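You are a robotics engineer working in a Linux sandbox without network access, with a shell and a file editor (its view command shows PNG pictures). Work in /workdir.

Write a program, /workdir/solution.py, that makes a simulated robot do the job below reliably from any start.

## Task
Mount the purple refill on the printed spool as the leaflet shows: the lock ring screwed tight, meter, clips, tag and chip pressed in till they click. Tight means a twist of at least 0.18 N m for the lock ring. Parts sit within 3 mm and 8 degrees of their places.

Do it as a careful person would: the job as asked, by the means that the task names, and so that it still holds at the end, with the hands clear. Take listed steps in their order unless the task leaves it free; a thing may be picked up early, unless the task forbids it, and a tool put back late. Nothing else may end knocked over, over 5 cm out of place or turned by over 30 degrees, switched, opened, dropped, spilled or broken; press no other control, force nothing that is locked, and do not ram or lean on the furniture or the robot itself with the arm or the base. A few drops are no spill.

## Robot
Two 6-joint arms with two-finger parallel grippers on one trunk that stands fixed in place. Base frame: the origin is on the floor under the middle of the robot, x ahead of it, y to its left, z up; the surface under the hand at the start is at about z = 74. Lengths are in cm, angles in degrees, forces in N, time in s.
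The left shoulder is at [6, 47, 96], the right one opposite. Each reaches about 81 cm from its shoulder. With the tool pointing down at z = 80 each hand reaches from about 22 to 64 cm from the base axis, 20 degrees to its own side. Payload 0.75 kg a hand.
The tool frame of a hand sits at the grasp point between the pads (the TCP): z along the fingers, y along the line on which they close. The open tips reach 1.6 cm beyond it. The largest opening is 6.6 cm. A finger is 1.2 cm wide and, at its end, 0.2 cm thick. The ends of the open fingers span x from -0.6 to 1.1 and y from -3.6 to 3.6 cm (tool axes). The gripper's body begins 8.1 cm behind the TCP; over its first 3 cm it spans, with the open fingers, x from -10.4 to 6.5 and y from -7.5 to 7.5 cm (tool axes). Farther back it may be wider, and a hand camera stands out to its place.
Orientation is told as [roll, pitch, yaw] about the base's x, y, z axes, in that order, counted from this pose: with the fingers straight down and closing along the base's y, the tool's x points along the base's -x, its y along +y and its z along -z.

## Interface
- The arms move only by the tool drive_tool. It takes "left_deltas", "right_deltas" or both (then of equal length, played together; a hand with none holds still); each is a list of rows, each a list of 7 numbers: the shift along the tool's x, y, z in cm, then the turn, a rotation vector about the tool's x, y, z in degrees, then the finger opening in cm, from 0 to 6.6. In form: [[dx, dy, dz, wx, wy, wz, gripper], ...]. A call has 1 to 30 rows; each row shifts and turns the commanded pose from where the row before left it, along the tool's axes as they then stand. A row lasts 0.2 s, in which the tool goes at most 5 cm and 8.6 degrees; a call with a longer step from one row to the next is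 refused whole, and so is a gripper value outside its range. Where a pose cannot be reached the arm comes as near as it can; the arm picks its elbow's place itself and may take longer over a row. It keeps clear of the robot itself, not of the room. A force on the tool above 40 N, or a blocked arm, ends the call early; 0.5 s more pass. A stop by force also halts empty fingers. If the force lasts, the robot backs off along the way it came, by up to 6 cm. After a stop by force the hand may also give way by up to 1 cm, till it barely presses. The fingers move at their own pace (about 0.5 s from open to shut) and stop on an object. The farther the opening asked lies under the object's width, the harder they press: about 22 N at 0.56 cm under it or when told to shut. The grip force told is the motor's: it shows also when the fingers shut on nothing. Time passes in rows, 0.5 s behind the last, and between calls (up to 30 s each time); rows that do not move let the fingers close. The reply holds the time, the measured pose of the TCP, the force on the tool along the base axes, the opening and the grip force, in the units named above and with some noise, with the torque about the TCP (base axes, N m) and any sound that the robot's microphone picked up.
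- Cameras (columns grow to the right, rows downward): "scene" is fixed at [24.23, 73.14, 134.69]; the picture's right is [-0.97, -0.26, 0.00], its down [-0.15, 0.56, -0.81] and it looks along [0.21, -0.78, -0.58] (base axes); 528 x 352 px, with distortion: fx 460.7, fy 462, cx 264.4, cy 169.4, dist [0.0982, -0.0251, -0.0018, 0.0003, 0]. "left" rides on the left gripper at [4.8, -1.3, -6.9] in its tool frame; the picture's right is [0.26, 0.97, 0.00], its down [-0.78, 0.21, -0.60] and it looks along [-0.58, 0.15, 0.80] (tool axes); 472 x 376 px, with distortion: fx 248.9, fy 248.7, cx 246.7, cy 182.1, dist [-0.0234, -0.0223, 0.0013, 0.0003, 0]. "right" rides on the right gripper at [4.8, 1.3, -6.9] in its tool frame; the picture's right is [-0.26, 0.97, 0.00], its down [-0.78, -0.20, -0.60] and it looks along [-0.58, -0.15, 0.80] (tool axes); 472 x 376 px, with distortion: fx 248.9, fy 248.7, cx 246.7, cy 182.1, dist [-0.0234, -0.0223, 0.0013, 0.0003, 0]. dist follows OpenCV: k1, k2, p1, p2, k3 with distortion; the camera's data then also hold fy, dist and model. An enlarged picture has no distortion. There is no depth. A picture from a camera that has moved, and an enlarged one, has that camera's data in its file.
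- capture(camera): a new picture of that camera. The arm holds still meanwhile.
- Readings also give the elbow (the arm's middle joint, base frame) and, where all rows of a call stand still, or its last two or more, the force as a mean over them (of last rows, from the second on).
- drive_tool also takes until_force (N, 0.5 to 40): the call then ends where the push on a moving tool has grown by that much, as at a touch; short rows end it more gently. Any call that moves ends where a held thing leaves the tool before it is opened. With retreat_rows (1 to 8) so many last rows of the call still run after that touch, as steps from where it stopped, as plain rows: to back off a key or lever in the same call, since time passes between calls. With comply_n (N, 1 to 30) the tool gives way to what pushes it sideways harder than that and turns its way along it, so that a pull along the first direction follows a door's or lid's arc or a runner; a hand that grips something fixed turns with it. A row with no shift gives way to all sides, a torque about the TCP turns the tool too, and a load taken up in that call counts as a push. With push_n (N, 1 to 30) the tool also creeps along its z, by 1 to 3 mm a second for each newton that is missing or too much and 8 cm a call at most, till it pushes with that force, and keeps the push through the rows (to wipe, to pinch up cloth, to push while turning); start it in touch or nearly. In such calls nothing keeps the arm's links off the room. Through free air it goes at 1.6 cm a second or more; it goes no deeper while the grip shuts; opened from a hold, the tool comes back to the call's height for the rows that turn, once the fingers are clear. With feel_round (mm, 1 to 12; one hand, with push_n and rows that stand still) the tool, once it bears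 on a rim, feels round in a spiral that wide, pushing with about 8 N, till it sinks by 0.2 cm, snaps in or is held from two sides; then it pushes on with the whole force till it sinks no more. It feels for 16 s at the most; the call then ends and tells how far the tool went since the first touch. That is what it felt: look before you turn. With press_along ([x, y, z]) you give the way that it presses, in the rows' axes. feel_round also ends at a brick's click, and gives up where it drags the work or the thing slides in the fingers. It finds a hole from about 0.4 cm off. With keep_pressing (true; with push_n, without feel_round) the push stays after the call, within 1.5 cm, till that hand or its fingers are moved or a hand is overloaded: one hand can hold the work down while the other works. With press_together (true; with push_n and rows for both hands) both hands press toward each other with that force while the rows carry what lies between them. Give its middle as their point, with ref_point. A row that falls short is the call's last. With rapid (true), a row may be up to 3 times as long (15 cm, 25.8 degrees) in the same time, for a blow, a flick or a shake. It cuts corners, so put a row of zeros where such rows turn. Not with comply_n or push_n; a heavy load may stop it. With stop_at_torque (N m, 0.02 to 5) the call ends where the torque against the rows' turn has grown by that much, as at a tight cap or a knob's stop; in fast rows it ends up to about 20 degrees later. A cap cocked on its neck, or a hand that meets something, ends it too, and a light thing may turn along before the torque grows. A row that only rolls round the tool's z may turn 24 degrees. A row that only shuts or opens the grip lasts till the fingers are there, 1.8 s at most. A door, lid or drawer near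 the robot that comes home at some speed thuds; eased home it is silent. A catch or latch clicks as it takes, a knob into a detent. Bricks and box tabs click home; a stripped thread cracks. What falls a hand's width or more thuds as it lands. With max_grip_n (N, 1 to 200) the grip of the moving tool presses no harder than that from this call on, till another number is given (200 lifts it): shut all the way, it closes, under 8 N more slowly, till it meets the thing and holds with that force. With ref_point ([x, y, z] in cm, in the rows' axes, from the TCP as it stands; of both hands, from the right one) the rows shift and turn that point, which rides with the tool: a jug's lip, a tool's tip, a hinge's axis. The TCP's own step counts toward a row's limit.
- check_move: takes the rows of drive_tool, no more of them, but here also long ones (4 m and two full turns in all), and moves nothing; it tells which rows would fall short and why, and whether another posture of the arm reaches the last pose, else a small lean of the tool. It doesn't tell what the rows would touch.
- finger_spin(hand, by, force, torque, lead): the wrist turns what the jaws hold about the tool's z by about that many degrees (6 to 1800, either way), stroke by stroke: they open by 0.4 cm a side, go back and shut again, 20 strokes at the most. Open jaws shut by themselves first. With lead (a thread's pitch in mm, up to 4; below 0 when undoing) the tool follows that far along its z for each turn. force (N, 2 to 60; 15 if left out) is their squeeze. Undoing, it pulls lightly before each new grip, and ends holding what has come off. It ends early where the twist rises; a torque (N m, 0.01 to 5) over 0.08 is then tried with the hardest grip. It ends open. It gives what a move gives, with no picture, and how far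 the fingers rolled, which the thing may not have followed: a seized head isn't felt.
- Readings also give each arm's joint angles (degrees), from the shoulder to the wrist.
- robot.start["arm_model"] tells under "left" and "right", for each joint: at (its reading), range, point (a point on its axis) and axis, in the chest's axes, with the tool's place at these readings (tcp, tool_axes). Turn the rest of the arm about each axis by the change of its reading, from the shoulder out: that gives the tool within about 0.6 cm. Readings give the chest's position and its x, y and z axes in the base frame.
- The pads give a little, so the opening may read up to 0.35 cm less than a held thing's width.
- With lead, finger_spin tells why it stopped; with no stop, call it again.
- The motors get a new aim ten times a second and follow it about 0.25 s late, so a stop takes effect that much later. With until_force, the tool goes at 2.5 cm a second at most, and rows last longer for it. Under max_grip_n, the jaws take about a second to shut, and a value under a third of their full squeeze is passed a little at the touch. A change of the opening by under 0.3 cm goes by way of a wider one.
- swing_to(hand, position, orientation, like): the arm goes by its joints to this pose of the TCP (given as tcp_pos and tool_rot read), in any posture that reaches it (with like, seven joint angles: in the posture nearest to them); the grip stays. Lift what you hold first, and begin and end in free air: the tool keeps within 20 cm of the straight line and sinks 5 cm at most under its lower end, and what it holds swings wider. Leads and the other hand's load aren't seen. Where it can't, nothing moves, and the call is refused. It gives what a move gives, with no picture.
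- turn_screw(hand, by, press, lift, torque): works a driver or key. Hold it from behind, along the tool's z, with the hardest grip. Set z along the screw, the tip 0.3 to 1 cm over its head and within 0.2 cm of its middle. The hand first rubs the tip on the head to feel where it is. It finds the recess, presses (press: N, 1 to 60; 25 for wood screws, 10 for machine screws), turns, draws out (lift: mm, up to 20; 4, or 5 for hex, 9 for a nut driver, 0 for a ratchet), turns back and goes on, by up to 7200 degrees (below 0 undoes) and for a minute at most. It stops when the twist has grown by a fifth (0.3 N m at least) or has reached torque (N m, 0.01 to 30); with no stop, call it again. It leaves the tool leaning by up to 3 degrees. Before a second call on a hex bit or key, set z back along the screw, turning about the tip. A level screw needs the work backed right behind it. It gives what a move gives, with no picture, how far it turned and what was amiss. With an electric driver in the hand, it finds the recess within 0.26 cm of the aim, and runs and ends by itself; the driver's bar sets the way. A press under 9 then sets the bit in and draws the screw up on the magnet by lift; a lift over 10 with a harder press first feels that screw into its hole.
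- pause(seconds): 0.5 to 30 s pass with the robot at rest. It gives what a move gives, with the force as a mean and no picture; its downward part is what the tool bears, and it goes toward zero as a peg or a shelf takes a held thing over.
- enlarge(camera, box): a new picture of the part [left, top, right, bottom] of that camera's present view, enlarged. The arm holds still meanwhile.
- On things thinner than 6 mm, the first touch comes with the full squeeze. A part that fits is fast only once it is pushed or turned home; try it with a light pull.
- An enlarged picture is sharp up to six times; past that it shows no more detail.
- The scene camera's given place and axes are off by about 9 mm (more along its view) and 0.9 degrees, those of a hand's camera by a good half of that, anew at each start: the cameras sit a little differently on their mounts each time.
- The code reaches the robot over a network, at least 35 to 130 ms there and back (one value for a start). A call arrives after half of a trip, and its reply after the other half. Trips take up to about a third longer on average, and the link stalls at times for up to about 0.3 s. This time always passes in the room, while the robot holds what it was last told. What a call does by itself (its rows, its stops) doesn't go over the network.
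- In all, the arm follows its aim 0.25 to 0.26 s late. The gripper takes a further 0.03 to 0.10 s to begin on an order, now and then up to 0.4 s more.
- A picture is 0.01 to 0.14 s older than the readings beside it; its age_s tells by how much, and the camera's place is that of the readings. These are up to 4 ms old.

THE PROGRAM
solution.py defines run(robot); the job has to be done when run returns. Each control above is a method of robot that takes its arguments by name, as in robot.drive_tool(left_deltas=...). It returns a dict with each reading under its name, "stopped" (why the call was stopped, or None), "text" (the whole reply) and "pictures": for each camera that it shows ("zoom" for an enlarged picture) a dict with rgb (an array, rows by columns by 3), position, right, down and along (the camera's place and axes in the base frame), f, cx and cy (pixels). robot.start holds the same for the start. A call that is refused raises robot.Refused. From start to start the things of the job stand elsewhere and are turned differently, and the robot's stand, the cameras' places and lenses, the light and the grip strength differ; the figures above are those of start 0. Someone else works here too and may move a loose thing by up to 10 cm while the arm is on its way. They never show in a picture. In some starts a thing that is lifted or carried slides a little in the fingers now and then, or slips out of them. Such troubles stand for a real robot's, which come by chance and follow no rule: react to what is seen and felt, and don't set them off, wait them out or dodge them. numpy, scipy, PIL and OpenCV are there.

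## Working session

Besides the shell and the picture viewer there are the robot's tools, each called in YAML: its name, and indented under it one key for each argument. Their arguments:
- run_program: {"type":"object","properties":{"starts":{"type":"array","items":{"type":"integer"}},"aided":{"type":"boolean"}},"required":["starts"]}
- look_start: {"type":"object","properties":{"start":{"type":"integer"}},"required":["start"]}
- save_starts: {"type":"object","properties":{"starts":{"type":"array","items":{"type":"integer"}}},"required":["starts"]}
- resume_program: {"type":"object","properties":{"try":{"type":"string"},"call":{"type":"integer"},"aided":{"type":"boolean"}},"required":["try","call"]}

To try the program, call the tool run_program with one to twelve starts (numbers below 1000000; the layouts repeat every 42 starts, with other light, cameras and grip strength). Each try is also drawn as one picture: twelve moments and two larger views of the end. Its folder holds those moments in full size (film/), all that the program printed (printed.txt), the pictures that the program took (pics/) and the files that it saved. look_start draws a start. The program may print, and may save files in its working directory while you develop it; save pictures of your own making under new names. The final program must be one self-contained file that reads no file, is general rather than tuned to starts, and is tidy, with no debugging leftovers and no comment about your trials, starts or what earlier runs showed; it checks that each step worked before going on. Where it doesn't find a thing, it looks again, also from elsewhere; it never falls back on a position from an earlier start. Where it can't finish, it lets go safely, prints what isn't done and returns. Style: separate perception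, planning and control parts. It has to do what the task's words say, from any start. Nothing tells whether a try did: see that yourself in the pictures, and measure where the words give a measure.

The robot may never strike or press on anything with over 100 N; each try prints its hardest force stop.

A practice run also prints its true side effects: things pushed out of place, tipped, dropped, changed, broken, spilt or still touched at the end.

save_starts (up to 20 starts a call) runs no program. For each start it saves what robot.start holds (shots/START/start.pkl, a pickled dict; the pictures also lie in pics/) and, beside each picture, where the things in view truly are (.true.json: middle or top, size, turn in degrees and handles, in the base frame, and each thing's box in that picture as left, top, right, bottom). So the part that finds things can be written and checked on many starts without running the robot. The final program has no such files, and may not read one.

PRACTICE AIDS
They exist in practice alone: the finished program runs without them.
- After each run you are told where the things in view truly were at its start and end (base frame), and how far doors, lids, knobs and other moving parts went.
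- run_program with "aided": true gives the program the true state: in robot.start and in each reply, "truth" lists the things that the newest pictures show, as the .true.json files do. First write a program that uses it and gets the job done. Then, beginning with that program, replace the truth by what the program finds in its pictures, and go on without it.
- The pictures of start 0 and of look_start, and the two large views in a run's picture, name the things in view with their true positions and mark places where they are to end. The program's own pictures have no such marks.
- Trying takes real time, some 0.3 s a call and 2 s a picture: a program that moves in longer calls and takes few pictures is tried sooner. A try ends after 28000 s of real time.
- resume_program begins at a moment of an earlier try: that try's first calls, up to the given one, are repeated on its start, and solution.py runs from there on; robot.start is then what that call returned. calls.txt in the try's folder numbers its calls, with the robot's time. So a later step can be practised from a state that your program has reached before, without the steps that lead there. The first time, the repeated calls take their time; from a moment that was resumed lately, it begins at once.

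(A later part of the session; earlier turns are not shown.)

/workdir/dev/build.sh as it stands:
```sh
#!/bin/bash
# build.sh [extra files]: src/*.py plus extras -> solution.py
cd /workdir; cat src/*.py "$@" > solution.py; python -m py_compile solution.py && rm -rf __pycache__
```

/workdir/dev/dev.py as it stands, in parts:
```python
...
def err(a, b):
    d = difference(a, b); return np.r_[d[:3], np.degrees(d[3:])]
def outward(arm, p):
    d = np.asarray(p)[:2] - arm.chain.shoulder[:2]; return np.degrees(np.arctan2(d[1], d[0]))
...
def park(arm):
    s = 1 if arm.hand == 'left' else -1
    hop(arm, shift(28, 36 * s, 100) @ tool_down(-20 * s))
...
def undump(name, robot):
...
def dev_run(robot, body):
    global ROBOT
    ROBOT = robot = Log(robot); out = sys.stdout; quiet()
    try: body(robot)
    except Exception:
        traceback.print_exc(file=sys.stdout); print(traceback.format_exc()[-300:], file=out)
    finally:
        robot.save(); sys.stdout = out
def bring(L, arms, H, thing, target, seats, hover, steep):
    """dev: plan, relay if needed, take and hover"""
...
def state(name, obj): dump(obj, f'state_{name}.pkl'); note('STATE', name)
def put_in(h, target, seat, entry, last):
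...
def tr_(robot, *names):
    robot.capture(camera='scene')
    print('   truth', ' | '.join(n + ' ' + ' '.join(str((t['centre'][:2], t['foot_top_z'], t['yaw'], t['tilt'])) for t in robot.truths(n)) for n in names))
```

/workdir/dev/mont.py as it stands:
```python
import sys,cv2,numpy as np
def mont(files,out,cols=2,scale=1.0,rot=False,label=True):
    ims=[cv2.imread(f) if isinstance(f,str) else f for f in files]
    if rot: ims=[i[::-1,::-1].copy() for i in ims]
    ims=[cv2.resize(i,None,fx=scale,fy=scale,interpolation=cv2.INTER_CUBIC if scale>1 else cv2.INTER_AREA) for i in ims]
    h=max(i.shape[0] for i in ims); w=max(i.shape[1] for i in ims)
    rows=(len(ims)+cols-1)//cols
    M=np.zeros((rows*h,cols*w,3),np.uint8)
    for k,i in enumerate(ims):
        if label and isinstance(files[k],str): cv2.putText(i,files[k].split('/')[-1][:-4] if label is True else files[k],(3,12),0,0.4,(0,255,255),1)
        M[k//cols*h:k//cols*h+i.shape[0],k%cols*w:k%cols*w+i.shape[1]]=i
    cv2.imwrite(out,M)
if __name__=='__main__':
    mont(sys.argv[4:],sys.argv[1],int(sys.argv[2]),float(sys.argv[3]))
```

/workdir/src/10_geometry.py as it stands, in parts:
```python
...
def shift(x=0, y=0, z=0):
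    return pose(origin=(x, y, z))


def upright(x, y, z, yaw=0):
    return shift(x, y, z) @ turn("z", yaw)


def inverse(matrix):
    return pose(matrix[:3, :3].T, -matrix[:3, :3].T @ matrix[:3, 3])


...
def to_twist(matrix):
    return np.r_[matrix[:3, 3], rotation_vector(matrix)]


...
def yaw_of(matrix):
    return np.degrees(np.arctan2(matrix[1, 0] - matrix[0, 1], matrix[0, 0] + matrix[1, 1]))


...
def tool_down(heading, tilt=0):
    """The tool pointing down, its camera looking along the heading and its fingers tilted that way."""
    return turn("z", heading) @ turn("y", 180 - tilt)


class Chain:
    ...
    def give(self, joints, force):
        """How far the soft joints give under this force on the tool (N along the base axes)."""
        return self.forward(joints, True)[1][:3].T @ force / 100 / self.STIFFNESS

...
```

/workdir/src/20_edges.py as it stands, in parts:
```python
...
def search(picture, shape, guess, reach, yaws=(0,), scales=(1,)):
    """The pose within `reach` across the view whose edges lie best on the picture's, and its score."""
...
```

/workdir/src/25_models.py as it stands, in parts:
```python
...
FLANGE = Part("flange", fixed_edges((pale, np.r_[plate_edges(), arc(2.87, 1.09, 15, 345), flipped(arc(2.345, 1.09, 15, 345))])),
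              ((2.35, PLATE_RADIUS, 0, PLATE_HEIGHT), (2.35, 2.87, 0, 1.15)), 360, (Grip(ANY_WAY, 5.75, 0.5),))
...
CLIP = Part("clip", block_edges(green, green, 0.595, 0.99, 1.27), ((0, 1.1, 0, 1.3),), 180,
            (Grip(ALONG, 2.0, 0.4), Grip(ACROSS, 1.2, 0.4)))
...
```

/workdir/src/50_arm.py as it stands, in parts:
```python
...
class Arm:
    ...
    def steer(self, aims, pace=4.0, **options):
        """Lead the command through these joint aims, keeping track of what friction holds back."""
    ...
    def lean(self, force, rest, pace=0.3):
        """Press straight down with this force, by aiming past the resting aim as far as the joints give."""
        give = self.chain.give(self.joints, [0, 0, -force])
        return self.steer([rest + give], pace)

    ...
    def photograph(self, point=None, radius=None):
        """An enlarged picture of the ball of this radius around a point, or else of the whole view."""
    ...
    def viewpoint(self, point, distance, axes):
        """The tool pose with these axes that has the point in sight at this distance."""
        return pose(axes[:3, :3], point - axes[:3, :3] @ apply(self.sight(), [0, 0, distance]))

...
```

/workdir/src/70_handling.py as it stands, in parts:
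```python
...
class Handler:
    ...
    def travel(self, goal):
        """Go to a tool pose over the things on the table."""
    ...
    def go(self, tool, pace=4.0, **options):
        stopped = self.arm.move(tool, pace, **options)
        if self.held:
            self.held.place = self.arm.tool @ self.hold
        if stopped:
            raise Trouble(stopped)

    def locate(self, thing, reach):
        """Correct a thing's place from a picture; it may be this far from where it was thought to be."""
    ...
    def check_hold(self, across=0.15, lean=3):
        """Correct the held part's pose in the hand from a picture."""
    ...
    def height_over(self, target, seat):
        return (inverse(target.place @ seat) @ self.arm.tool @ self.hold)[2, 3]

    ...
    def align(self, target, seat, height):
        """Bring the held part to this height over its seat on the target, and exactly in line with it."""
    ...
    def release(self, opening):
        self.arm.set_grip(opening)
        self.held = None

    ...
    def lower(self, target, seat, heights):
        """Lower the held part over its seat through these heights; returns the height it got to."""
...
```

```bash
cd /workdir; cut -c1-200 runs/020_start15/notes.txt | grep -v "locate ring"
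```

```text
#1 eased (48.39 18.09 82.45 yaw -6.9 lean 0.6) F [-1.5  1.   4. ] open 5.86
  J6 -5 lag -0.34 Tz 0.02 z 82.46 [-1.1  0.5  1.9] 
  J6 -35 lag -0.73 Tz 0.04 z 82.41 [-1.8  0.5  2.3] 
  J6 -65 lag -0.34 Tz 0.00 z 82.39 [ 0.6 -1.5  4.6] 
  J6 -95 lag -0.32 Tz 0.07 z 82.39 [-4.4  2.7  3.5] 
  J6 -125 lag -0.54 Tz 0.05 z 82.37 [-3.3  1.5  2.1] 
  J6 -155 lag -0.33 Tz 0.02 z 82.32 [-2.4  2.   1.5] 
#11 locate flange sup 0.80 moved [ 0.46 -0.25  0.01 -0.03 -0.67  2.61] z 78.61
   truth hub ([49.1, 17.4], [74.0, 81.1], -95.0, 0) | ring ([49.1, 17.4], [80.6, 81.8], 157.0, 0)
ring over flange 1.988221381559029
#21 grasp [-0.02  0.1  -0.32  0.32 -0.02  0.11]
#23 gripped (48.67 17.97 82.17 yaw 112.7 lean 0.2) F [-0.6  1.7  6.2] open 5.8
#23 STATE s0
  J6 115 lag -0.36 Tz 0.01 z 82.15 [-0.3  0.8  3.5] 
  J6 85 lag -0.20 Tz 0.05 z 82.13 [-1.8  1.2  3.5] 
  J6 55 lag -0.26 Tz 0.02 z 82.12 [-1.6  1.4  1.6] 
  J6 25 lag -0.20 Tz 0.03 z 82.10 [-2.4  1.4  2.4] 
  J6 -5 lag -0.28 Tz 0.00 z 82.07 [0.6 0.3 3.6] 
  J6 -35 lag -0.09 Tz 0.03 z 82.05 [0.2 0.8 3.1] 
  J6 -65 lag -0.31 Tz 0.07 z 82.02 [-0.7  0.8  3.5] 
  J6 -94 lag -0.43 Tz 0.05 z 81.99 [-2.   1.9  2. ] 
  J6 -124 lag -0.41 Tz 0.01 z 81.98 [-1.7  0.2  1.9] 
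  J6 -155 lag -0.40 Tz 0.05 z 81.96 [-0.7  1.7  0.9] 
#37 locate flange sup 0.79 moved [ 0.16  0.07  0.02  0.24 -0.05 -1.  ] z 78.63
   truth hub ([49.2, 17.5], [74.0, 81.1], -96.0, 0) | ring ([49.2, 17.5], [80.3, 81.5], -142.0, 0)
ring over flange 1.755285364427479
#45 grasp [ 0.01  0.02 -0.02 -0.28 -0.16  0.34]
#47 gripped (48.76 18.01 82.22 yaw 113.4 lean 0.3) F [ 1.  -1.1  8.7] open 5.86
#47 STATE s1
  J6 116 lag -0.51 Tz 0.02 z 82.20 [ 2.5 -2.5  8.7] 
  J6 85 lag -0.42 Tz 0.00 z 82.19 [0.2 0.2 6.7] 
  J6 55 lag -0.28 Tz -0.01 z 82.17 [ 2.1 -2.4  5.8] 
  J6 25 lag -0.16 Tz 0.02 z 82.14 [ 0.8 -1.8  6. ] 
  J6 -5 lag -0.43 Tz 0.01 z 82.12 [ 4.4 -3.   7.4] 
  J6 -35 lag -0.38 Tz -0.02 z 82.09 [ 2.4 -0.1  6.4] 
  J6 -64 lag -0.54 Tz 0.02 z 82.07 [ 3.  -0.8  6.5] 
  J6 -95 lag -0.29 Tz 0.00 z 82.04 [ 2.8 -1.4  5.2] 
  J6 -125 lag -0.44 Tz 0.06 z 82.01 [-0.6  0.4  3.7] 
  J6 -155 lag -0.38 Tz 0.06 z 81.99 [-0.6  0.1  4.2] 
#61 locate flange sup 0.86 moved [-0.16  0.09 -0.   -0.02 -0.   -0.7 ] z 78.62
   truth hub ([49.1, 17.6], [74.0, 81.1], -97.0, 0) | ring ([49.1, 17.6], [80.1, 81.3], -82.0, 0)
ring over flange 1.5095506027488028
#69 grasp [-0.04  0.03 -0.14  0.13 -0.1   0.12]
#71 gripped (48.57 18.12 81.86 yaw 113.2 lean 0.2) F [ 2.5 -2.4  8.3] open 5.86
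#71 STATE s2
  J6 116 lag -0.65 Tz 0.07 z 81.84 [ 2.8 -2.7  6.7] 
  J6 85 lag -0.23 Tz -0.01 z 81.80 [ 0.3 -0.9  4.2] 
  J6 56 lag -0.53 Tz 0.03 z 81.78 [ 2.  -1.6  4.2] 
  J6 26 lag -0.61 Tz 0.02 z 81.76 [ 2.2 -0.8  4.7] 
  J6 -4 lag -0.54 Tz 0.04 z 81.74 [ 0.8 -1.3  5.6] 
  J6 -34 lag -0.49 Tz 0.05 z 81.70 [-1.9  1.2  5.3] 
  J6 -64 lag -0.31 Tz 0.06 z 81.68 [-1.6  0.9  3.4] 
  J6 -95 lag -0.16 Tz 0.02 z 81.69 [-2.3  1.8  3.1] 
  J6 -124 lag -0.25 Tz 0.03 z 81.64 [-1.9  1.2  3.2] 
  J6 -154 lag -0.64 Tz 0.07 z 81.60 [-0.7  0.1  4. ] 
#85 locate flange sup 0.94 moved [ 0.06  0.37 -0.    0.08  0.02 -2.65] z 78.62
   truth hub ([49.1, 17.9], [74.0, 81.1], -99.0, 0) | ring ([49.1, 17.9], [79.8, 81.0], -22.0, 0)
ring over flange 1.2575852501153264
#92 grasp [ 0.01  0.06  0.02 -0.1  -0.06 -0.07]
#94 gripped (48.70 18.50 81.79 yaw 113.3 lean 0.1) F [-0.1 -0.9  9.4] open 5.8
#94 STATE s3
  J6 117 lag -2.25 Tz 0.29 z 81.78 [ 1.1 -2.1  9.4] 
  J6 87 lag -2.20 Tz 0.29 z 81.77 [ 0.1 -1.3 10.2] 
  J6 57 lag -2.20 Tz 0.33 z 81.79 [ 1.9 -2.6 11.4] 
  J6 27 lag -2.28 Tz 0.24 z 81.80 [ 0.6 -1.   7.9] 
  J6 -3 lag -2.17 Tz 0.27 z 81.79 [ 1.4 -0.8  9.3] 
  J6 -33 lag -2.08 Tz 0.29 z 81.79 [ 1.7 -1.4 10.1] 
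  J6 -63 lag -2.32 Tz 0.32 z 81.79 [ 0.8 -1.1 10.3] 
  J6 -93 lag -2.09 Tz 0.30 z 81.74 [ 0.1 -0.4 10.8] 
  J6 -123 lag -2.12 Tz 0.31 z 81.76 [ 1.1  0.3 10.8] 
  J6 -153 lag -1.65 Tz 0.24 z 81.72 [ 1.2 -1.  10.2] 
#108 locate flange sup 0.68 moved [ 0.34  0.56  0.01  0.08 -0.02 13.4 ] z 78.62
   truth hub ([49.5, 18.5], [74.0, 81.1], -26.0, 0) | ring ([49.5, 18.5], [79.8, 81.0], 40.0, 0)
ring over flange 1.2452230066921004
#118 grasp [-0.04  0.06 -0.28 -0.03  0.1   0.11]
#120 gripped (49.01 19.07 81.46 yaw 85.8 lean 0.2) F [-2.3  1.8  8.6] open 5.8
#120 STATE s4
  J6 89 lag -2.14 Tz 0.24 z 81.46 [-4.2  1.5  7.5] 
  J6 58 lag -1.76 Tz 0.19 z 81.47 [-2.7  1.2  7.6] 
  J6 29 lag -1.92 Tz 0.32 z 81.47 [-0.2 -0.7  8.5] 
  J6 -1 lag -2.18 Tz 0.27 z 81.47 [-1.9  1.4  8.6] 
  J6 -31 lag -1.92 Tz 0.25 z 81.44 [-2.9  0.2  7.3] 
  J6 -61 lag -2.09 Tz 0.25 z 81.44 [-0.5 -0.1  9.3] 
  J6 -92 lag -1.79 Tz 0.23 z 81.45 [-3.2  1.4  5.4] 
  J6 -121 lag -1.97 Tz 0.25 z 81.45 [ 0.5 -0.6 10.1] 
  J6 -151 lag -2.19 Tz 0.34 z 81.44 [ 3.  -2.  11.7] 
#133 locate flange sup 0.53 moved [  0.3    0.15  -0.03   0.11   0.05 -16.55] z 78.59
   truth hub ([49.8, 18.6], [74.0, 81.1], 67.0, 0) | ring ([49.8, 18.6], [79.8, 81.0], 132.0, 0)
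ring over flange 1.251377978121539
#142 grasp [-0.01 -0.02 -0.36 -0.02 -0.07  0.08]
#144 gripped (49.35 19.14 81.40 yaw 87.7 lean 0.2) F [-2.5  1.6  6.6] open 5.8
#144 STATE s5
```

```bash
cd /workdir; cat >> dev/dev.py <<'E'
def refind(h, flange, L, parts):
    arm = h.arm
    h.travel(arm.viewpoint(flange.middle, 22, tool_down(outward(arm, flange.middle))))
    p = arm.photograph(flange.middle, 9.5)
    G, sc = search(p, FLANGE, flange.place, 2, range(0, 360, 5)); flange.place = upright(*G[:2, 3], flange.place[2, 3], yaw_of(G)); h.locate(flange, 1)
    for t, z in parts: t.place = flange.place @ shift(z=z)
def press_test(h, target, seat, forces=(6, 11, 16, 22)):
    arm = h.arm; rest = arm.aim
    for f in forces:
        arm.lean(f, rest); print('  press', f, 'h %.2f' % h.height_over(target, seat), err(arm.tool @ h.hold, target.place @ seat)[[0, 1, 3, 4, 5]], arm.force)
        if 'click' in arm.reply['text']: break
    arm.steer([rest], .3)
E
cat > dev/x9.py <<'E'
def body(robot):
        arms, L, H = undump('/workdir/runs/020_start15/state_s5.pkl', robot)
        T = {t.part.name: t for t in L.things}
        hub, flange, ring = T['hub'], T['flange'], T['ring']; arm = arms[0]; h = H[arm]
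        arm.steer([arm.aim - arm.chain.give(arm.joints, [0, 0, -5])], .3); h.release(6.6); h.go(shift(z=3) @ arm.tool, 1)
        refind(h, flange, L, [(hub, -4.6), (T['coil'], -4.25), (ring, 1.25)])
        state('ring', (arms, L, H))
        pod = T['pod']
        h, arm, seat = bring(L, arms, H, pod, flange, [upright(0, 0, 2.5 - 4.5, y) for y in range(0, 360, 15)], 4.5, 20)
        z = put_in(h, flange, seat, 4.5, .2); print('reached', z); h.check_hold()
        h.release(4.6); h.go(shift(z=4) @ arm.tool, 1); pod.place = flange.place @ shift(z=-4.25); h.locate(flange, 1); tr_(robot, 'hub', 'pod')
        state('pod', (arms, L, H))
        meter = T['meter']
        h, arm, seat = bring(L, arms, H, meter, flange, [upright(0, 0, 2.5, y) for y in (0, 180)], .5, 20)
        state('meter_over', (arms, L, H, seat))
        h.align(flange, seat, .6); h.lower(flange, seat, [0, -.4, -.8]); tr_(robot, 'meter'); press_test(h, flange, seat); h.check_hold()
        h.release(5.5); h.go(shift(z=4) @ arm.tool, 1); h.locate(flange, 1); h.locate(meter, .6); tr_(robot, 'hub', 'meter')
        state('meter', (arms, L, H))
def run(robot): dev_run(robot, body)
E
dev/build.sh dev/dev.py dev/x9.py
```

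```text
(no output)
```

resume_program:
  try: "020_start15"
  call: 289
  aided: true

```text
start 15: the program ran to its end; ended at 439 s after 92 calls; force stops 0; side effects: none; picture: runs/021_start15/film.png
truly, at the start (base frame, cm): spool hub middle [48.4, 17.5, 77.5], turned -97.0 degrees; refill coil middle [41.7, 33.5, 76.1], turned -97.0 degrees; spool flange middle [45.4, -1.3, 74.6], turned -19.0 degrees; desiccant pod middle [29.3, 24.3, 76.8], turned -101.0 degrees; lock ring middle [31.3, 12.8, 74.6], turned -70.0 degrees; humidity meter middle [30.9, 48.8, 74.8], turned -135.0 degrees; filament clip middle [34.9, 21.2, 74.6], turned -37.0 degrees; filament clip middle [30.6, -3.8, 74.6], turned 92.0 degrees; material tag middle [27.9, 0.7, 74.6], turned -135.0 degrees; colour chip middle [32.9, 1.6, 74.6], turned -132.0 degrees; blue pulley middle [42.0, 48.0, 74.8], turned 90.0 degrees; leaflet middle [75.5, 25.5, 87.3], turned -97.0 degrees; brown mailer right inner wall middle [37.3, 57.9, 74.1], turned to -0.0 degrees (shut 90.0, open 0.0); brown mailer right wall top middle [37.3, 61.2, 74.1], turned to -0.0 degrees (shut 90.0, open 0.0)
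truly, at the end (base frame, cm): spool hub middle [49.8, 18.6, 77.5], turned 67.0 degrees; refill coil middle [49.9, 18.7, 76.5], turned 68.0 degrees; spool flange middle [49.8, 18.6, 79.2], turned 67.0 degrees; lock ring middle [49.8, 18.6, 80.4], turned 132.0 degrees; humidity meter middle [49.8, 18.6, 81.2], turned -113.0 degrees; filament clip middle [34.9, 21.2, 74.6], turned -37.0 degrees; filament clip middle [30.6, -3.8, 74.6], turned 92.0 degrees; material tag middle [27.9, 0.7, 74.6], turned -135.0 degrees; colour chip middle [32.9, 1.6, 74.6], turned -132.0 degrees; leaflet middle [75.5, 25.5, 87.3], turned -97.0 degrees; blue pulley middle [42.0, 48.0, 74.8], turned 90.0 degrees; folded blue t-shirt middle [60.0, -29.8, 77.1], turned -89.0 degrees; folded blue t-shirt middle [60.8, -29.3, 75.0], turned -91.0 degrees; brown mailer right inner wall middle [37.3, 57.9, 74.1], turned to -0.0 degrees (shut 90.0, open 0.0)
truly, parts that move: brown mailer right inner wall turns from 90 (shut) to 0 (open) degrees: -0 at the start, -0 to -0 on the way, -0 at the end; brown mailer right wall top turns from 90 (shut) to 0 (open) degrees: -0 at the start, -0 to -0 on the way, -0 at the end; brown mailer right outer wall turns from 90 (shut) to 0 (open) degrees: -0 at the start, -0 to -0 on the way, -0 at the end; brown mailer right front ear turns from 90 (shut) to 0 (open) degrees: -0 at the start, -0 to -0 on the way, -0 at the end; brown mailer right back ear turns from 90 (shut) to 0 (open) degrees: 0 at the start, 0 to 0 on the way, 0 at the end
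```

```bash
cd /workdir; cut -c1-220 runs/021_start15/notes.txt; python dev/mont.py pics/m.png 5 0.44 $(ls runs/021_start15/o*.jpg | grep -v locate_flange | tail -15)
```

```text
#8 locate flange sup 0.90 moved [ 0.06  0.01  0.03  0.04  0.13 -0.69] z 78.63
#8 STATE ring
pod left True (29.45 24.17 80.20 yaw -41.0 lean 0.0) (49.74 19.12 82.83 yaw 7.0 lean 0.1) plan 0.4s
#10 locate flange sup 0.87 moved [-0.04  0.02 -0.03  0.01  0.01 -0.02] z 78.59
#13 locate pod sup 0.92 moved [-0.4   0.39 -0.04  0.08  0.1  -0.  ] z 73.96
#15 locate pod sup 0.93 moved [-0.   -0.01  0.    0.01  0.02  0.  ] z 73.97
#19 grasp [-0.09  0.06 -0.21 -0.28  0.55  0.11]
#20 opening 3.56 3.7
#21 hold pod sup 0.83 moved [ 0.06  0.06  0.01 -0.01  0.    0.  ] z 73.98
#23 hold pod sup 0.90 moved [-0.02 -0.01  0.01 -0.06  0.01 -0.  ] z 75.92
#23 lifted (28.98 24.61 81.87 yaw -40.7 lean 0.5) F [ 0.3  0.8 -2.8] open 3.56
#26 over (49.58 19.06 88.41 yaw 7.0 lean 0.9) F [ 1.3 -0.2  2. ] open 3.56
#27 hold pod sup 0.83 moved [-0.   -0.04 -0.04  0.05  0.05 -0.  ] z 82.42
#28 locate flange sup 0.88 moved [ 0.01  0.   -0.01 -0.02 -0.01  0.06] z 78.58
#29 align [-0.02  0.01 -0.17  0.18  0.2   0.17]
#30 hold pod sup 0.90 moved [ 0.02  0.02  0.04 -0.1  -0.06  0.  ] z 82.26
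#31 locate flange sup 0.92 moved [ 0.01 -0.    0.01 -0.03 -0.01 -0.02] z 78.60
#35 align [-0.02 -0.03 -0.21 -0.29 -0.07  0.14]
#36 lower 4.1 [-0.01 -0.06  0.11 -0.2   0.04  0.12] [ 0.9 -1.4  1.7]
#37 lower 4.0 [ 0.04  0.05 -0.03  0.21 -0.02  0.11] [0.  0.1 1. ]
#38 lower 3.267501734320038 [-0.03  0.08 -0.    0.01 -0.22 -0.23] [ 1.1 -0.7  1. ]
#39 lower 2.5675017343200377 [-0.04  0.09 -0.09  0.27  0.21 -0.24] [-0.6  0.6  0.7]
#40 lower 1.8675017343200375 [ 0.04 -0.02  0.13  0.18 -0.02  0.24] [-0.3 -0.2  1.2]
#41 lower 1.1675017343200373 [ 0.05 -0.07  0.06 -0.34  0.05  0.3 ] [ 0.4 -0.3  1.3]
#42 lower 0.46750173432003717 [-0.09  0.   -0.09 -0.05 -0.   -0.24] [-0.7 -1.   1.1]
#43 lower 0.2 [-0.11  0.03  0.03  0.05  0.01 -0.24] [-0.5  0.6  0.3]
reached 0.23469473483285413
#44 hold pod sup 0.53 moved [-0.   -0.01 -0.01 -0.18  0.26  0.  ] z 76.82
#47 locate flange sup 0.95 moved [ 0.02  0.01  0.03 -0.05 -0.03  0.06] z 78.63
   truth hub ([49.9, 18.6], [74.0, 81.1], 67.0, 0) | pod ([49.8, 18.6], [74.4, 80.1], -53.0, 0)
#48 STATE pod
meter left True (31.09 48.75 76.60 yaw -15.0 lean 0.0) (49.74 19.16 83.72 yaw 7.1 lean 0.1) plan 0.1s
#51 locate flange sup 0.91 moved [-0.01 -0.02 -0.    0.11  0.04 -0.03] z 78.62
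#54 locate meter sup 0.59 moved [-0.68  0.38 -0.01 -0.02  0.01  0.24] z 73.99
#56 locate meter sup 0.60 moved [ 0.02 -0.01 -0.05 -0.05  0.02  0.02] z 73.94
#58 grasp [ 0.03 -0.   -0.11  0.04 -0.21 -0.17]
#59 opening 4.28 4.5
#60 hold meter sup 0.67 moved [ 0.02 -0.04  0.01  0.08  0.02 -0.05] z 73.95
#62 hold meter sup 0.67 moved [0.04 0.04 0.04 0.13 0.19 0.03] z 75.90
#62 lifted (30.56 49.27 78.34 yaw -14.7 lean 0.7) F [-0.7 -0.2 -2.6] open 4.28
#65 over (49.89 19.28 84.64 yaw 7.5 lean 0.9) F [ 5.6 -3.  -0.9] open 4.28
#65 STATE meter_over
#66 hold meter sup 0.67 moved [-0.02 -0.01 -0.02  0.09 -0.35  0.03] z 82.19
#67 locate flange sup 0.90 moved [ 0.01  0.04 -0.01 -0.05 -0.    0.03] z 78.61
#71 align [-0.02  0.04 -0.01 -0.26 -0.52  0.02]
#72 hold meter sup 0.76 moved [ 0.05 -0.    0.    0.14 -0.2   0.07] z 82.50
#73 locate flange sup 0.92 moved [ 0.01 -0.01  0.01 -0.03 -0.    0.03] z 78.62
#77 align [ 0.07  0.    0.06 -0.06  0.   -0.13]
#78 lower 0 [ 0.14 -0.02  0.29 -0.06 -0.    0.16] [-0.7 -0.6  0.2]
#79 lower -0.4 [ 0.14 -0.06  0.12 -0.24 -0.32  0.22] [ 1.3 -0.4  2.7]
#80 lower -0.8 [ 0.06 -0.    0.15 -0.16 -0.19 -0.09] [ 1.6 -0.4  1.4]
   truth meter ([49.9, 18.6], [80.5, 82.2], -113.0, 0)
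   #82 drive_tool ['heard: snap']
  press 6 h -0.90 [-0.03  0.09 -0.07 -0.08 -0.1 ] [ 3.9 -2.3  8.3]
  press 11 h -0.92 [-0.02  0.1  -0.07 -0.09 -0.  ] [ 2.2 -2.  15.2]
  press 16 h -0.93 [-0.01  0.1  -0.08 -0.08 -0.1 ] [ 3.3 -2.9 18.7]
  press 22 h -0.95 [-0.    0.09 -0.08 -0.08 -0.1 ] [ 5.8 -4.5 26.3]
#87 hold meter sup 0.67 moved [-0.03 -0.02  0.   -0.05 -0.16  0.08] z 80.23
#90 locate flange sup 0.89 moved [-0.11  0.05 -0.01 -0.03 -0.02  0.12] z 78.62
#91 locate meter sup 0.60 moved [-0.02  0.01  0.04  0.02 -0.   -0.  ] z 80.26
   truth hub ([49.8, 18.6], [74.0, 81.1], 67.0, 0) | meter ([49.8, 18.6], [80.3, 82.0], -113.0, 0)
#92 STATE meter
```

View /workdir/pics/m.png

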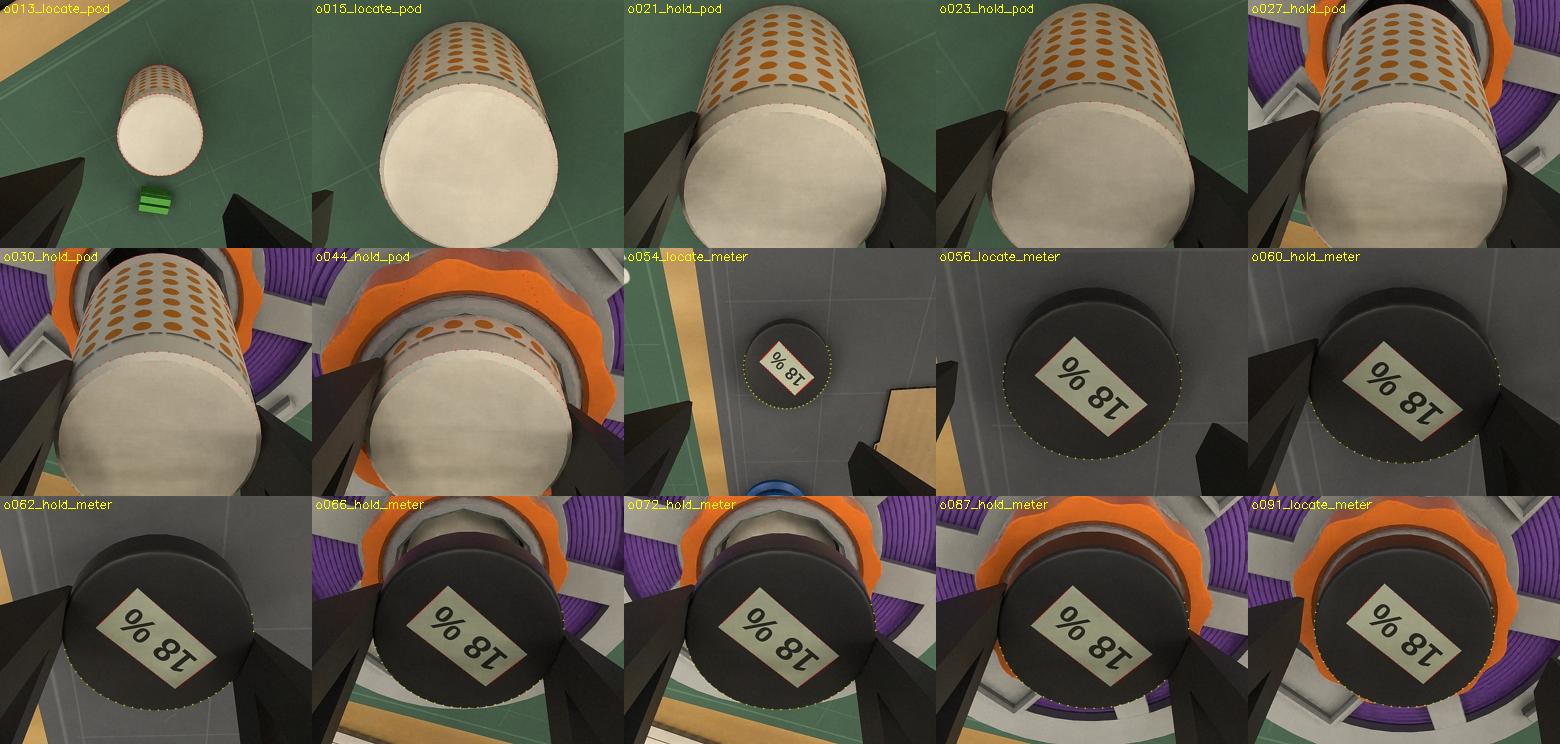

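```bash
cd /workdir; sed -i "s/if 'click' in arm.reply\['text'\]: break/if 'heard' in arm.reply['text']: break/" dev/dev.py; cat > dev/x10.py <<'E'
def body(robot):
        arms, L, H = undump('/workdir/runs/021_start15/state_meter.pkl', robot)
        T = {t.part.name: t for t in L.things}; flange = T['flange']
        clips = [t for t in L.things if t.part is CLIP]
        for thing, spot, entry in ((clips[0], (6.26, 0), .53), (clips[1], (-6.26, 0), .53), (T['tag'], (0, -4.6), .4), (T['chip'], (0, 4.6), .4)):
            nm = thing.part.name
            h, arm, seat = bring(L, arms, H, thing, flange, [upright(*spot, .35, y) for y in range(0, 360, thing.part.symmetry)], 1.2, 20)
            state(nm + '_over', (arms, L, H, seat))
            h.align(flange, seat, entry + .5); h.lower(flange, seat, [entry, .1, 0]); h.check_hold(); press_test(h, flange, seat); h.check_hold()
            print('rel', err(thing.place, flange.place @ seat))
            h.release(arm.opening + .8); h.go(shift(z=4) @ arm.tool, 1); h.locate(flange, 1); h.locate(thing, .6); tr_(robot, 'flange', nm)
            print('rel', to_twist(inverse(flange.place) @ thing.place)[:3])
        park(arm)
        state('all', (arms, L, H))
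def run(robot): dev_run(robot, body)
E
dev/build.sh dev/dev.py dev/x10.py
```

```text
(no output)
```

resume_program:
  try: "021_start15"
  call: 381
  aided: true

```text
start 15: the program ran to its end; ended at 593 s after 167 calls; force stops 0; side effects: none; picture: runs/022_start15/film.png
truly, at the start (base frame, cm): spool hub middle [48.4, 17.5, 77.5], turned -97.0 degrees; refill coil middle [41.7, 33.5, 76.1], turned -97.0 degrees; spool flange middle [45.4, -1.3, 74.6], turned -19.0 degrees; desiccant pod middle [29.3, 24.3, 76.8], turned -101.0 degrees; lock ring middle [31.3, 12.8, 74.6], turned -70.0 degrees; humidity meter middle [30.9, 48.8, 74.8], turned -135.0 degrees; filament clip middle [34.9, 21.2, 74.6], turned -37.0 degrees; filament clip middle [30.6, -3.8, 74.6], turned 92.0 degrees; material tag middle [27.9, 0.7, 74.6], turned -135.0 degrees; colour chip middle [32.9, 1.6, 74.6], turned -132.0 degrees; blue pulley middle [42.0, 48.0, 74.8], turned 90.0 degrees; leaflet middle [75.5, 25.5, 87.3], turned -97.0 degrees; brown mailer right inner wall middle [37.3, 57.9, 74.1], turned to -0.0 degrees (shut 90.0, open 0.0); brown mailer right wall top middle [37.3, 61.2, 74.1], turned to -0.0 degrees (shut 90.0, open 0.0)
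truly, at the end (base frame, cm): spool hub middle [49.6, 18.9, 77.5], turned 65.0 degrees; refill coil middle [49.7, 18.9, 76.5], turned 67.0 degrees; spool flange middle [49.6, 18.9, 79.2], turned 65.0 degrees; desiccant pod middle [49.5, 18.9, 77.2], turned -54.0 degrees; lock ring middle [49.6, 18.9, 80.4], turned 131.0 degrees; humidity meter middle [49.6, 18.9, 81.2], turned -115.0 degrees; filament clip middle [52.2, 24.6, 79.7], turned 66.0 degrees; filament clip middle [47.0, 13.2, 79.7], turned 66.0 degrees; material tag middle [53.8, 17.0, 79.6], turned -114.0 degrees; colour chip middle [45.4, 20.8, 79.6], turned -115.0 degrees; blue pulley middle [42.0, 48.0, 74.8], turned 90.0 degrees; brown mailer right inner wall middle [37.3, 57.9, 74.1], turned to -0.0 degrees (shut 90.0, open 0.0); brown mailer right wall top middle [37.3, 61.2, 74.1], turned to -0.0 degrees (shut 90.0, open 0.0); folded blue t-shirt middle [60.0, -29.8, 77.1], turned -89.0 degrees; brown mailer right front ear middle [29.2, 65.8, 74.1], turned to -0.0 degrees (shut 90.0, open 0.0); brown mailer right outer wall middle [37.3, 64.6, 74.1], turned to -0.0 degrees (shut 90.0, open 0.0)
truly, parts that move: brown mailer right inner wall turns from 90 (shut) to 0 (open) degrees: -0 at the start, -0 to -0 on the way, -0 at the end; brown mailer right wall top turns from 90 (shut) to 0 (open) degrees: -0 at the start, -0 to -0 on the way, -0 at the end; brown mailer right outer wall turns from 90 (shut) to 0 (open) degrees: -0 at the start, -0 to -0 on the way, -0 at the end; brown mailer right front ear turns from 90 (shut) to 0 (open) degrees: -0 at the start, -0 to -0 on the way, -0 at the end; brown mailer right back ear turns from 90 (shut) to 0 (open) degrees: 0 at the start, 0 to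 0 on the way, 0 at the end
```

```bash
cd /workdir; cut -c1-250 runs/022_start15/notes.txt | grep -v "locate flange\|lifted\|STATE\| over "; python dev/mont.py pics/m.png 7 0.32 $(ls runs/022_start15/o*.jpg | grep -v locate_flange)
```

```text
clip left True (34.78 21.04 76.00 yaw -127.0 lean 0.0) (52.03 24.89 80.96 yaw -22.8 lean 0.1) plan 0.0s
#7 locate clip sup 0.70 moved [-0.41  0.32  0.02  0.05 -0.04 -0.11] z 74.02
#9 locate clip sup 0.89 moved [-0.02 -0.02 -0.04 -0.05  0.06  0.12] z 73.98
#13 grasp [ 0.05 -0.15 -0.22 -0.46  0.14 -0.47]
#14 opening 1.15 1.2
#15 hold clip sup 0.71 moved [-0.03 -0.04  0.05  0.11 -0.08  0.11] z 74.03
#17 hold clip sup 0.71 moved [ 0.02  0.02  0.01  0.39 -0.21  0.21] z 75.90
#21 hold clip sup 0.80 moved [ 0.02 -0.01 -0.    0.03  0.1  -0.06] z 81.28
#26 align [-0.05 -0.02 -0.43  0.02 -0.17 -0.4 ]
#27 hold clip sup 0.72 moved [ 0.01 -0.   -0.    0.04  0.02 -0.07] z 80.35
#30 align [-0.01  0.02  0.14 -0.19 -0.06 -0.09]
#31 lower 0.53 [ 0.03  0.07 -0.13  0.12  0.12  0.3 ] [-2.7  0.9  1.5]
#32 lower 0.1 [0.06 0.05 0.08 0.07 0.02 0.39] [-3.8  1.8  1.7]
#33 lower 0 [ 0.15 -0.01  0.15 -0.02 -0.14 -0.01] [-2.3  1.8  3.8]
#34 hold clip sup 0.88 moved [-0.03  0.01 -0.02  0.09 -0.01 -0.12] z 79.08
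   #35 drive_tool ['heard: snap']
  press 6 h 0.01 [ 0.13  0.03 -0.11 -0.29 -0.15] [-1.9  1.1 13.3]
#37 hold clip sup 0.88 moved [ 0.04 -0.02  0.03  0.03  0.06  0.03] z 79.02
rel [ 0.18 -0.01  0.06 -0.08 -0.22 -0.22]
#41 locate clip sup 0.92 moved [ 0.   -0.01 -0.    0.02  0.02 -0.3 ] z 79.02
   truth flange ([49.9, 18.6], [78.6, 79.8], 66.0, 0) | clip ([52.4, 24.3], [79.0, 80.3], 66.0, 0) ([30.6, -3.8], [74.0, 75.3], 92.0, 0)
rel [ 6.31 -0.01  0.39]
clip left True (30.60 -3.80 76.10 yaw -88.0 lean 10.0) (47.02 13.40 81.08 yaw -113.5 lean 10.0) plan 0.0s
#48 locate clip sup 0.88 moved [-0.18  0.38 -0.02  0.02  0.01 -0.06] z 73.98
#50 locate clip sup 0.88 moved [ 0.03 -0.01 -0.01  0.   -0.   -0.15] z 73.98
#54 grasp [ 0.01 -0.14 -0.29 -0.48 -0.14 -0.14]
#55 opening 1.95 2.0
#56 hold clip sup 0.54 moved [ 0.02 -0.01  0.02 -0.   -0.   -0.17] z 74.00
#58 hold clip sup 0.56 moved [-0.03  0.02 -0.02 -0.2  -0.09  0.09] z 75.20
#62 hold clip sup 0.56 moved [ 0.02 -0.03  0.01  0.35 -0.15 -0.09] z 81.22
#66 align [ 0.04  0.02 -0.02  0.34 -0.22  0.17]
#67 hold clip sup 0.54 moved [ 0.    0.02 -0.02 -0.12  0.06  0.01] z 80.76
#70 align [-0.06 -0.01  0.22  0.1   0.15 -0.13]
#71 lower 0.53 [ 0.04  0.04  0.14  0.09 -0.06 -0.31] [ 0.  -0.2  1.1]
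#72 lower 0.1 [ 0.01 -0.01  0.04 -0.28 -0.33  0.13] [-0.7 -0.6  2.4]
   #73 drive_tool ['heard: snap']
#73 lower 0 [-0.02  0.02  0.02 -0.24 -0.02  0.18] [-1.7  1.2  4. ]
#74 hold clip sup 0.92 moved [-0.   -0.01  0.01 -0.17  0.06 -0.02] z 79.01
  press 6 h -0.00 [-0.02  0.01  0.28 -0.18 -0.06] [-1.1 -0.5 12. ]
  press 11 h -0.02 [-0.   -0.01  0.6  -0.44 -0.44] [ 0.6 -2.5 17.8]
  press 16 h -0.04 [-0.01 -0.01  0.87 -0.58 -0.64] [ 2.2 -3.1 23.8]
  press 22 h -0.06 [ 0.    0.04  1.5  -1.11 -1.01] [ 0.8 -5.5 27.9]
#80 hold clip sup 0.96 moved [-0.   -0.02  0.04 -0.64  0.33 -0.02] z 79.03
rel [-0.02 -0.    0.06 -0.37  0.36 -0.02]
#84 locate clip sup 0.77 moved [-0.39  0.21  0.    0.33 -0.42 -2.02] z 79.03
   truth flange ([49.7, 18.7], [78.6, 79.8], 64.0, 0) | clip ([52.5, 24.4], [79.0, 80.3], 64.0, 0) ([46.9, 13.0], [79.0, 80.3], 64.0, 0)
rel [-6.27 -0.    0.4 ]
tag left True (27.88 0.72 76.25 yaw -45.0 lean 10.0) (53.40 17.16 81.25 yaw -25.8 lean 10.1) plan 0.0s
#93 locate tag sup 0.92 moved [-0.27  0.41 -0.    0.02 -0.01  0.34] z 74.00
#95 locate tag sup 1.00 moved [ 0.03 -0.02 -0.03 -0.03  0.   -0.16] z 73.97
#98 grasp [ 0.02 -0.02 -0.23 -0.73 -0.24 -0.01]
#99 opening 2.48 2.6
#100 hold tag sup 0.92 moved [ 0.01 -0.01 -0.    0.03  0.03 -0.05] z 73.97
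#102 hold tag sup 0.96 moved [ 0.02  0.02 -0.01  0.16  0.19  0.06] z 75.64
#106 hold tag sup 0.85 moved [-0.    0.   -0.   -0.05 -0.14  0.01] z 81.34
#110 align [ 0.03  0.01 -0.32  0.52 -0.49 -0.05]
#111 hold tag sup 0.85 moved [ 0.   -0.    0.    0.02 -0.06 -0.05] z 80.36
#114 align [-0.04  0.04 -0.09  0.26  0.01 -0.03]
#115 lower 0.4 [ 0.02 -0.    0.07  0.21 -0.08 -0.04] [-2.5  0.8  1.1]
#116 lower 0.1 [ 0.25 -0.16  0.31 -0.73 -0.37 -0.12] [ 0.6 -0.4  1.9]
#117 lower 0 [ 0.3  -0.19  0.34 -0.46 -0.76  0.36] [ 2.  -1.7  6.4]
#118 hold tag sup 0.85 moved [-0.02  0.01 -0.03  0.01  0.13  0.01] z 79.27
  press 6 h 0.28 [ 0.25 -0.15 -0.45 -0.62  0.27] [ 4.3 -2.8 13.2]
   #120 drive_tool ['heard: snap']
  press 11 h -0.04 [ 0.03  0.03  0.04 -0.08  0.22] [ 2.3 -2.5 14.7]
#122 hold tag sup 0.81 moved [ 0.02 -0.01  0.03 -0.06 -0.14 -0.05] z 78.98
rel [ 0.04  0.03  0.02 -0.11 -0.17  0.15]
#126 locate tag sup 0.96 moved [-0.05  0.28  0.1   0.07  0.08  1.75] z 79.08
   truth flange ([49.6, 18.9], [78.6, 79.8], 65.0, 0) | tag ([53.8, 17.0], [79.0, 80.2], -114.0, 0)
rel [ 0.01 -4.56  0.43]
chip left True (33.05 1.47 76.15 yaw -42.0 lean 0.0) (45.27 21.22 81.18 yaw -24.2 lean 0.2) plan 0.0s
#134 locate chip sup 0.98 moved [-0.19  0.37  0.03  0.03 -0.01  0.74] z 74.03
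#136 locate chip sup 0.96 moved [ 0.02 -0.02 -0.07 -0.02  0.01  0.03] z 73.95
#137 grasp [-0.03  0.07  0.1  -0.21 -0.1   0.12]
#138 opening 1.27 1.4
#139 hold chip sup 0.55 moved [ 0.01 -0.01 -0.01 -0.01 -0.01  0.16] z 73.95
#141 hold chip sup 0.41 moved [ 0.01 -0.01 -0.01 -0.09 -0.08 -0.02] z 75.15
#145 hold chip sup 0.45 moved [ 0.02  0.03 -0.03 -0.24 -0.23 -0.01] z 81.59
#147 align [-0.05 -0.02 -0.07 -0.14  0.03 -0.18]
#148 hold chip sup 0.45 moved [ 0.02 -0.02 -0.01 -0.02 -0.09  0.01] z 80.58
#153 align [-0.09 -0.07 -0.27 -0.36  0.04 -0.13]
#154 lower 0.4 [ 0.1  -0.08  0.08 -0.35 -0.42  0.26] [-1.5  0.4  1.2]
#155 lower 0.1 [ 0.01 -0.01  0.17 -0.09 -0.1   0.07] [0.1 0.2 1.2]
#156 lower 0 [ 0.02 -0.01  0.11 -0.09 -0.09  0.06] [ 0.3 -0.5  3. ]
#157 hold chip sup 0.41 moved [-0.01  0.01  0.02  0.18  0.17 -0.14] z 79.08
   #158 drive_tool ['heard: snap']
  press 6 h -0.01 [ 0.02  0.04 -0.06  0.01 -0.24] [-1.1  0.3 10.6]
#160 hold chip sup 0.45 moved [-0.    0.03 -0.   -0.04 -0.01 -0.01] z 78.96
rel [ 0.01  0.07  0.01 -0.05  0.1  -0.24]
#164 locate chip sup 0.98 moved [-0.08 -0.02  0.06  0.04 -0.12  0.01] z 79.02
   truth flange ([49.6, 18.9], [78.6, 79.8], 65.0, 0) | chip ([45.4, 20.8], [79.0, 80.2], -115.0, 0)
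rel [0.02 4.59 0.42]
```

View /workdir/pics/m.png

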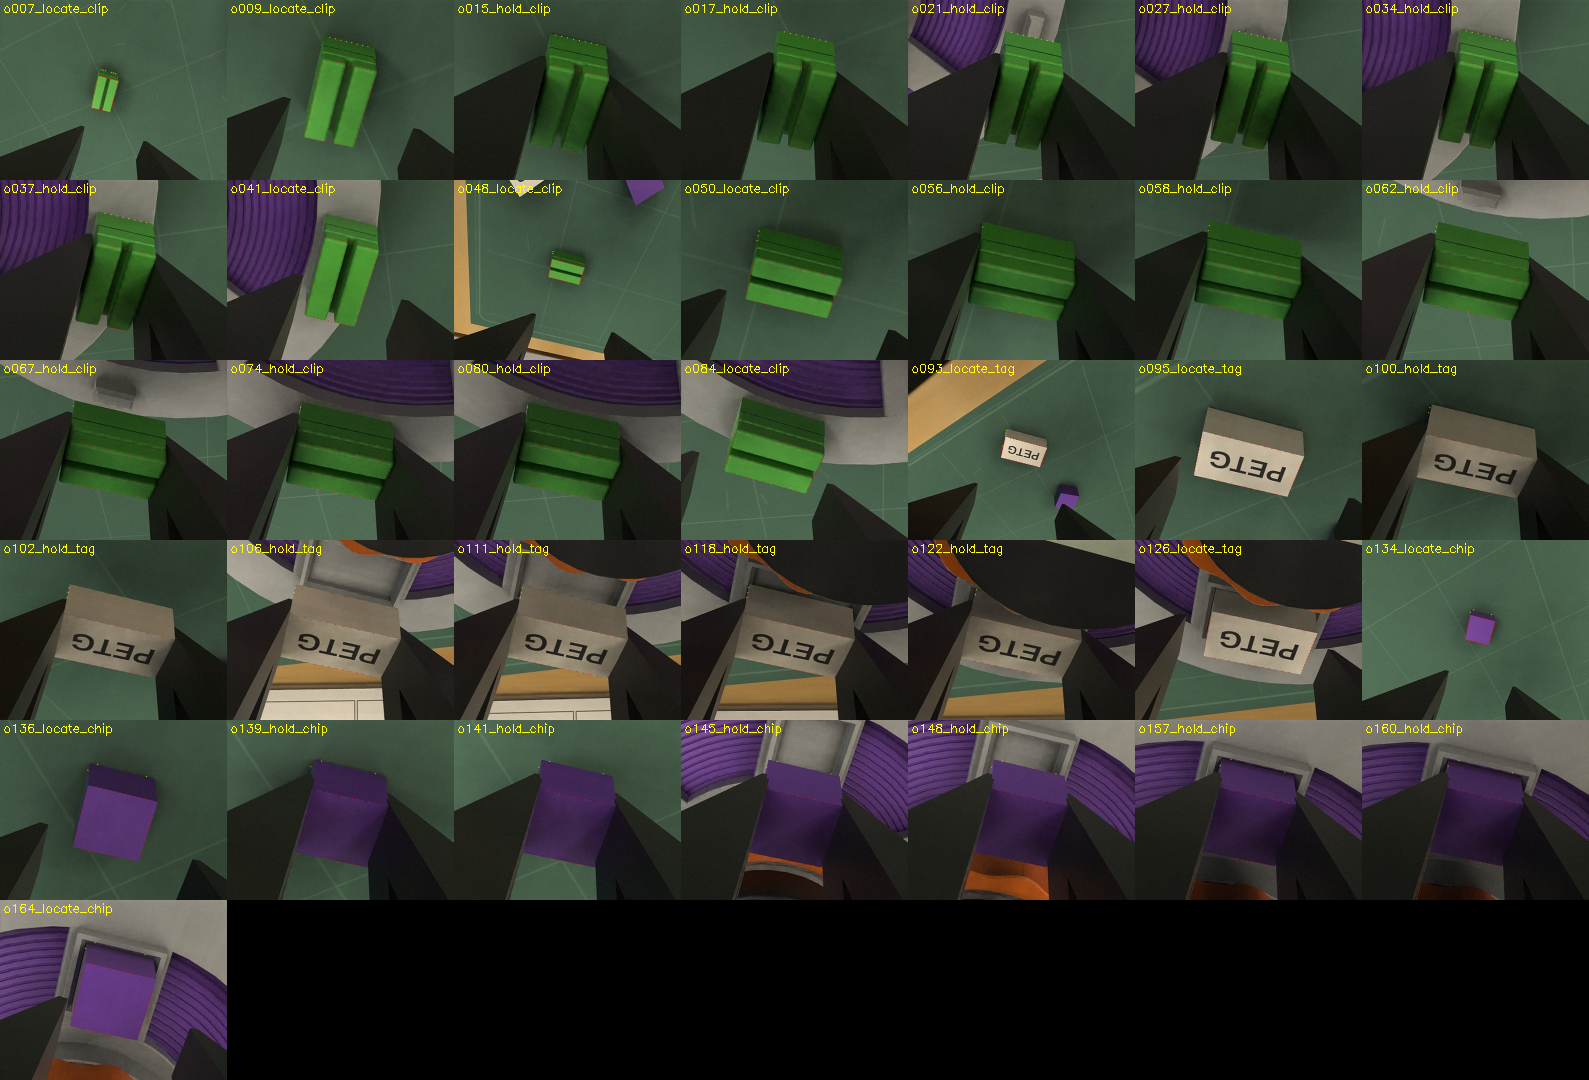

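```bash
cd /workdir; ls runs/022_start15/film; python -c "
import cv2
im=cv2.imread('runs/022_start15/film.png'); print(im.shape); h=im.shape[0]
cv2.imwrite('pics/m.png', im[int(h*.55):])"
```

```text
00_348s.png
01_368s.png
02_408s.png
03_430s.png
04_439s.png
05_462s.png
06_503s.png
07_517s.png
08_546s.png
09_558s.png
10_589s.png
11_593s.png
(1000, 1280, 3)
```

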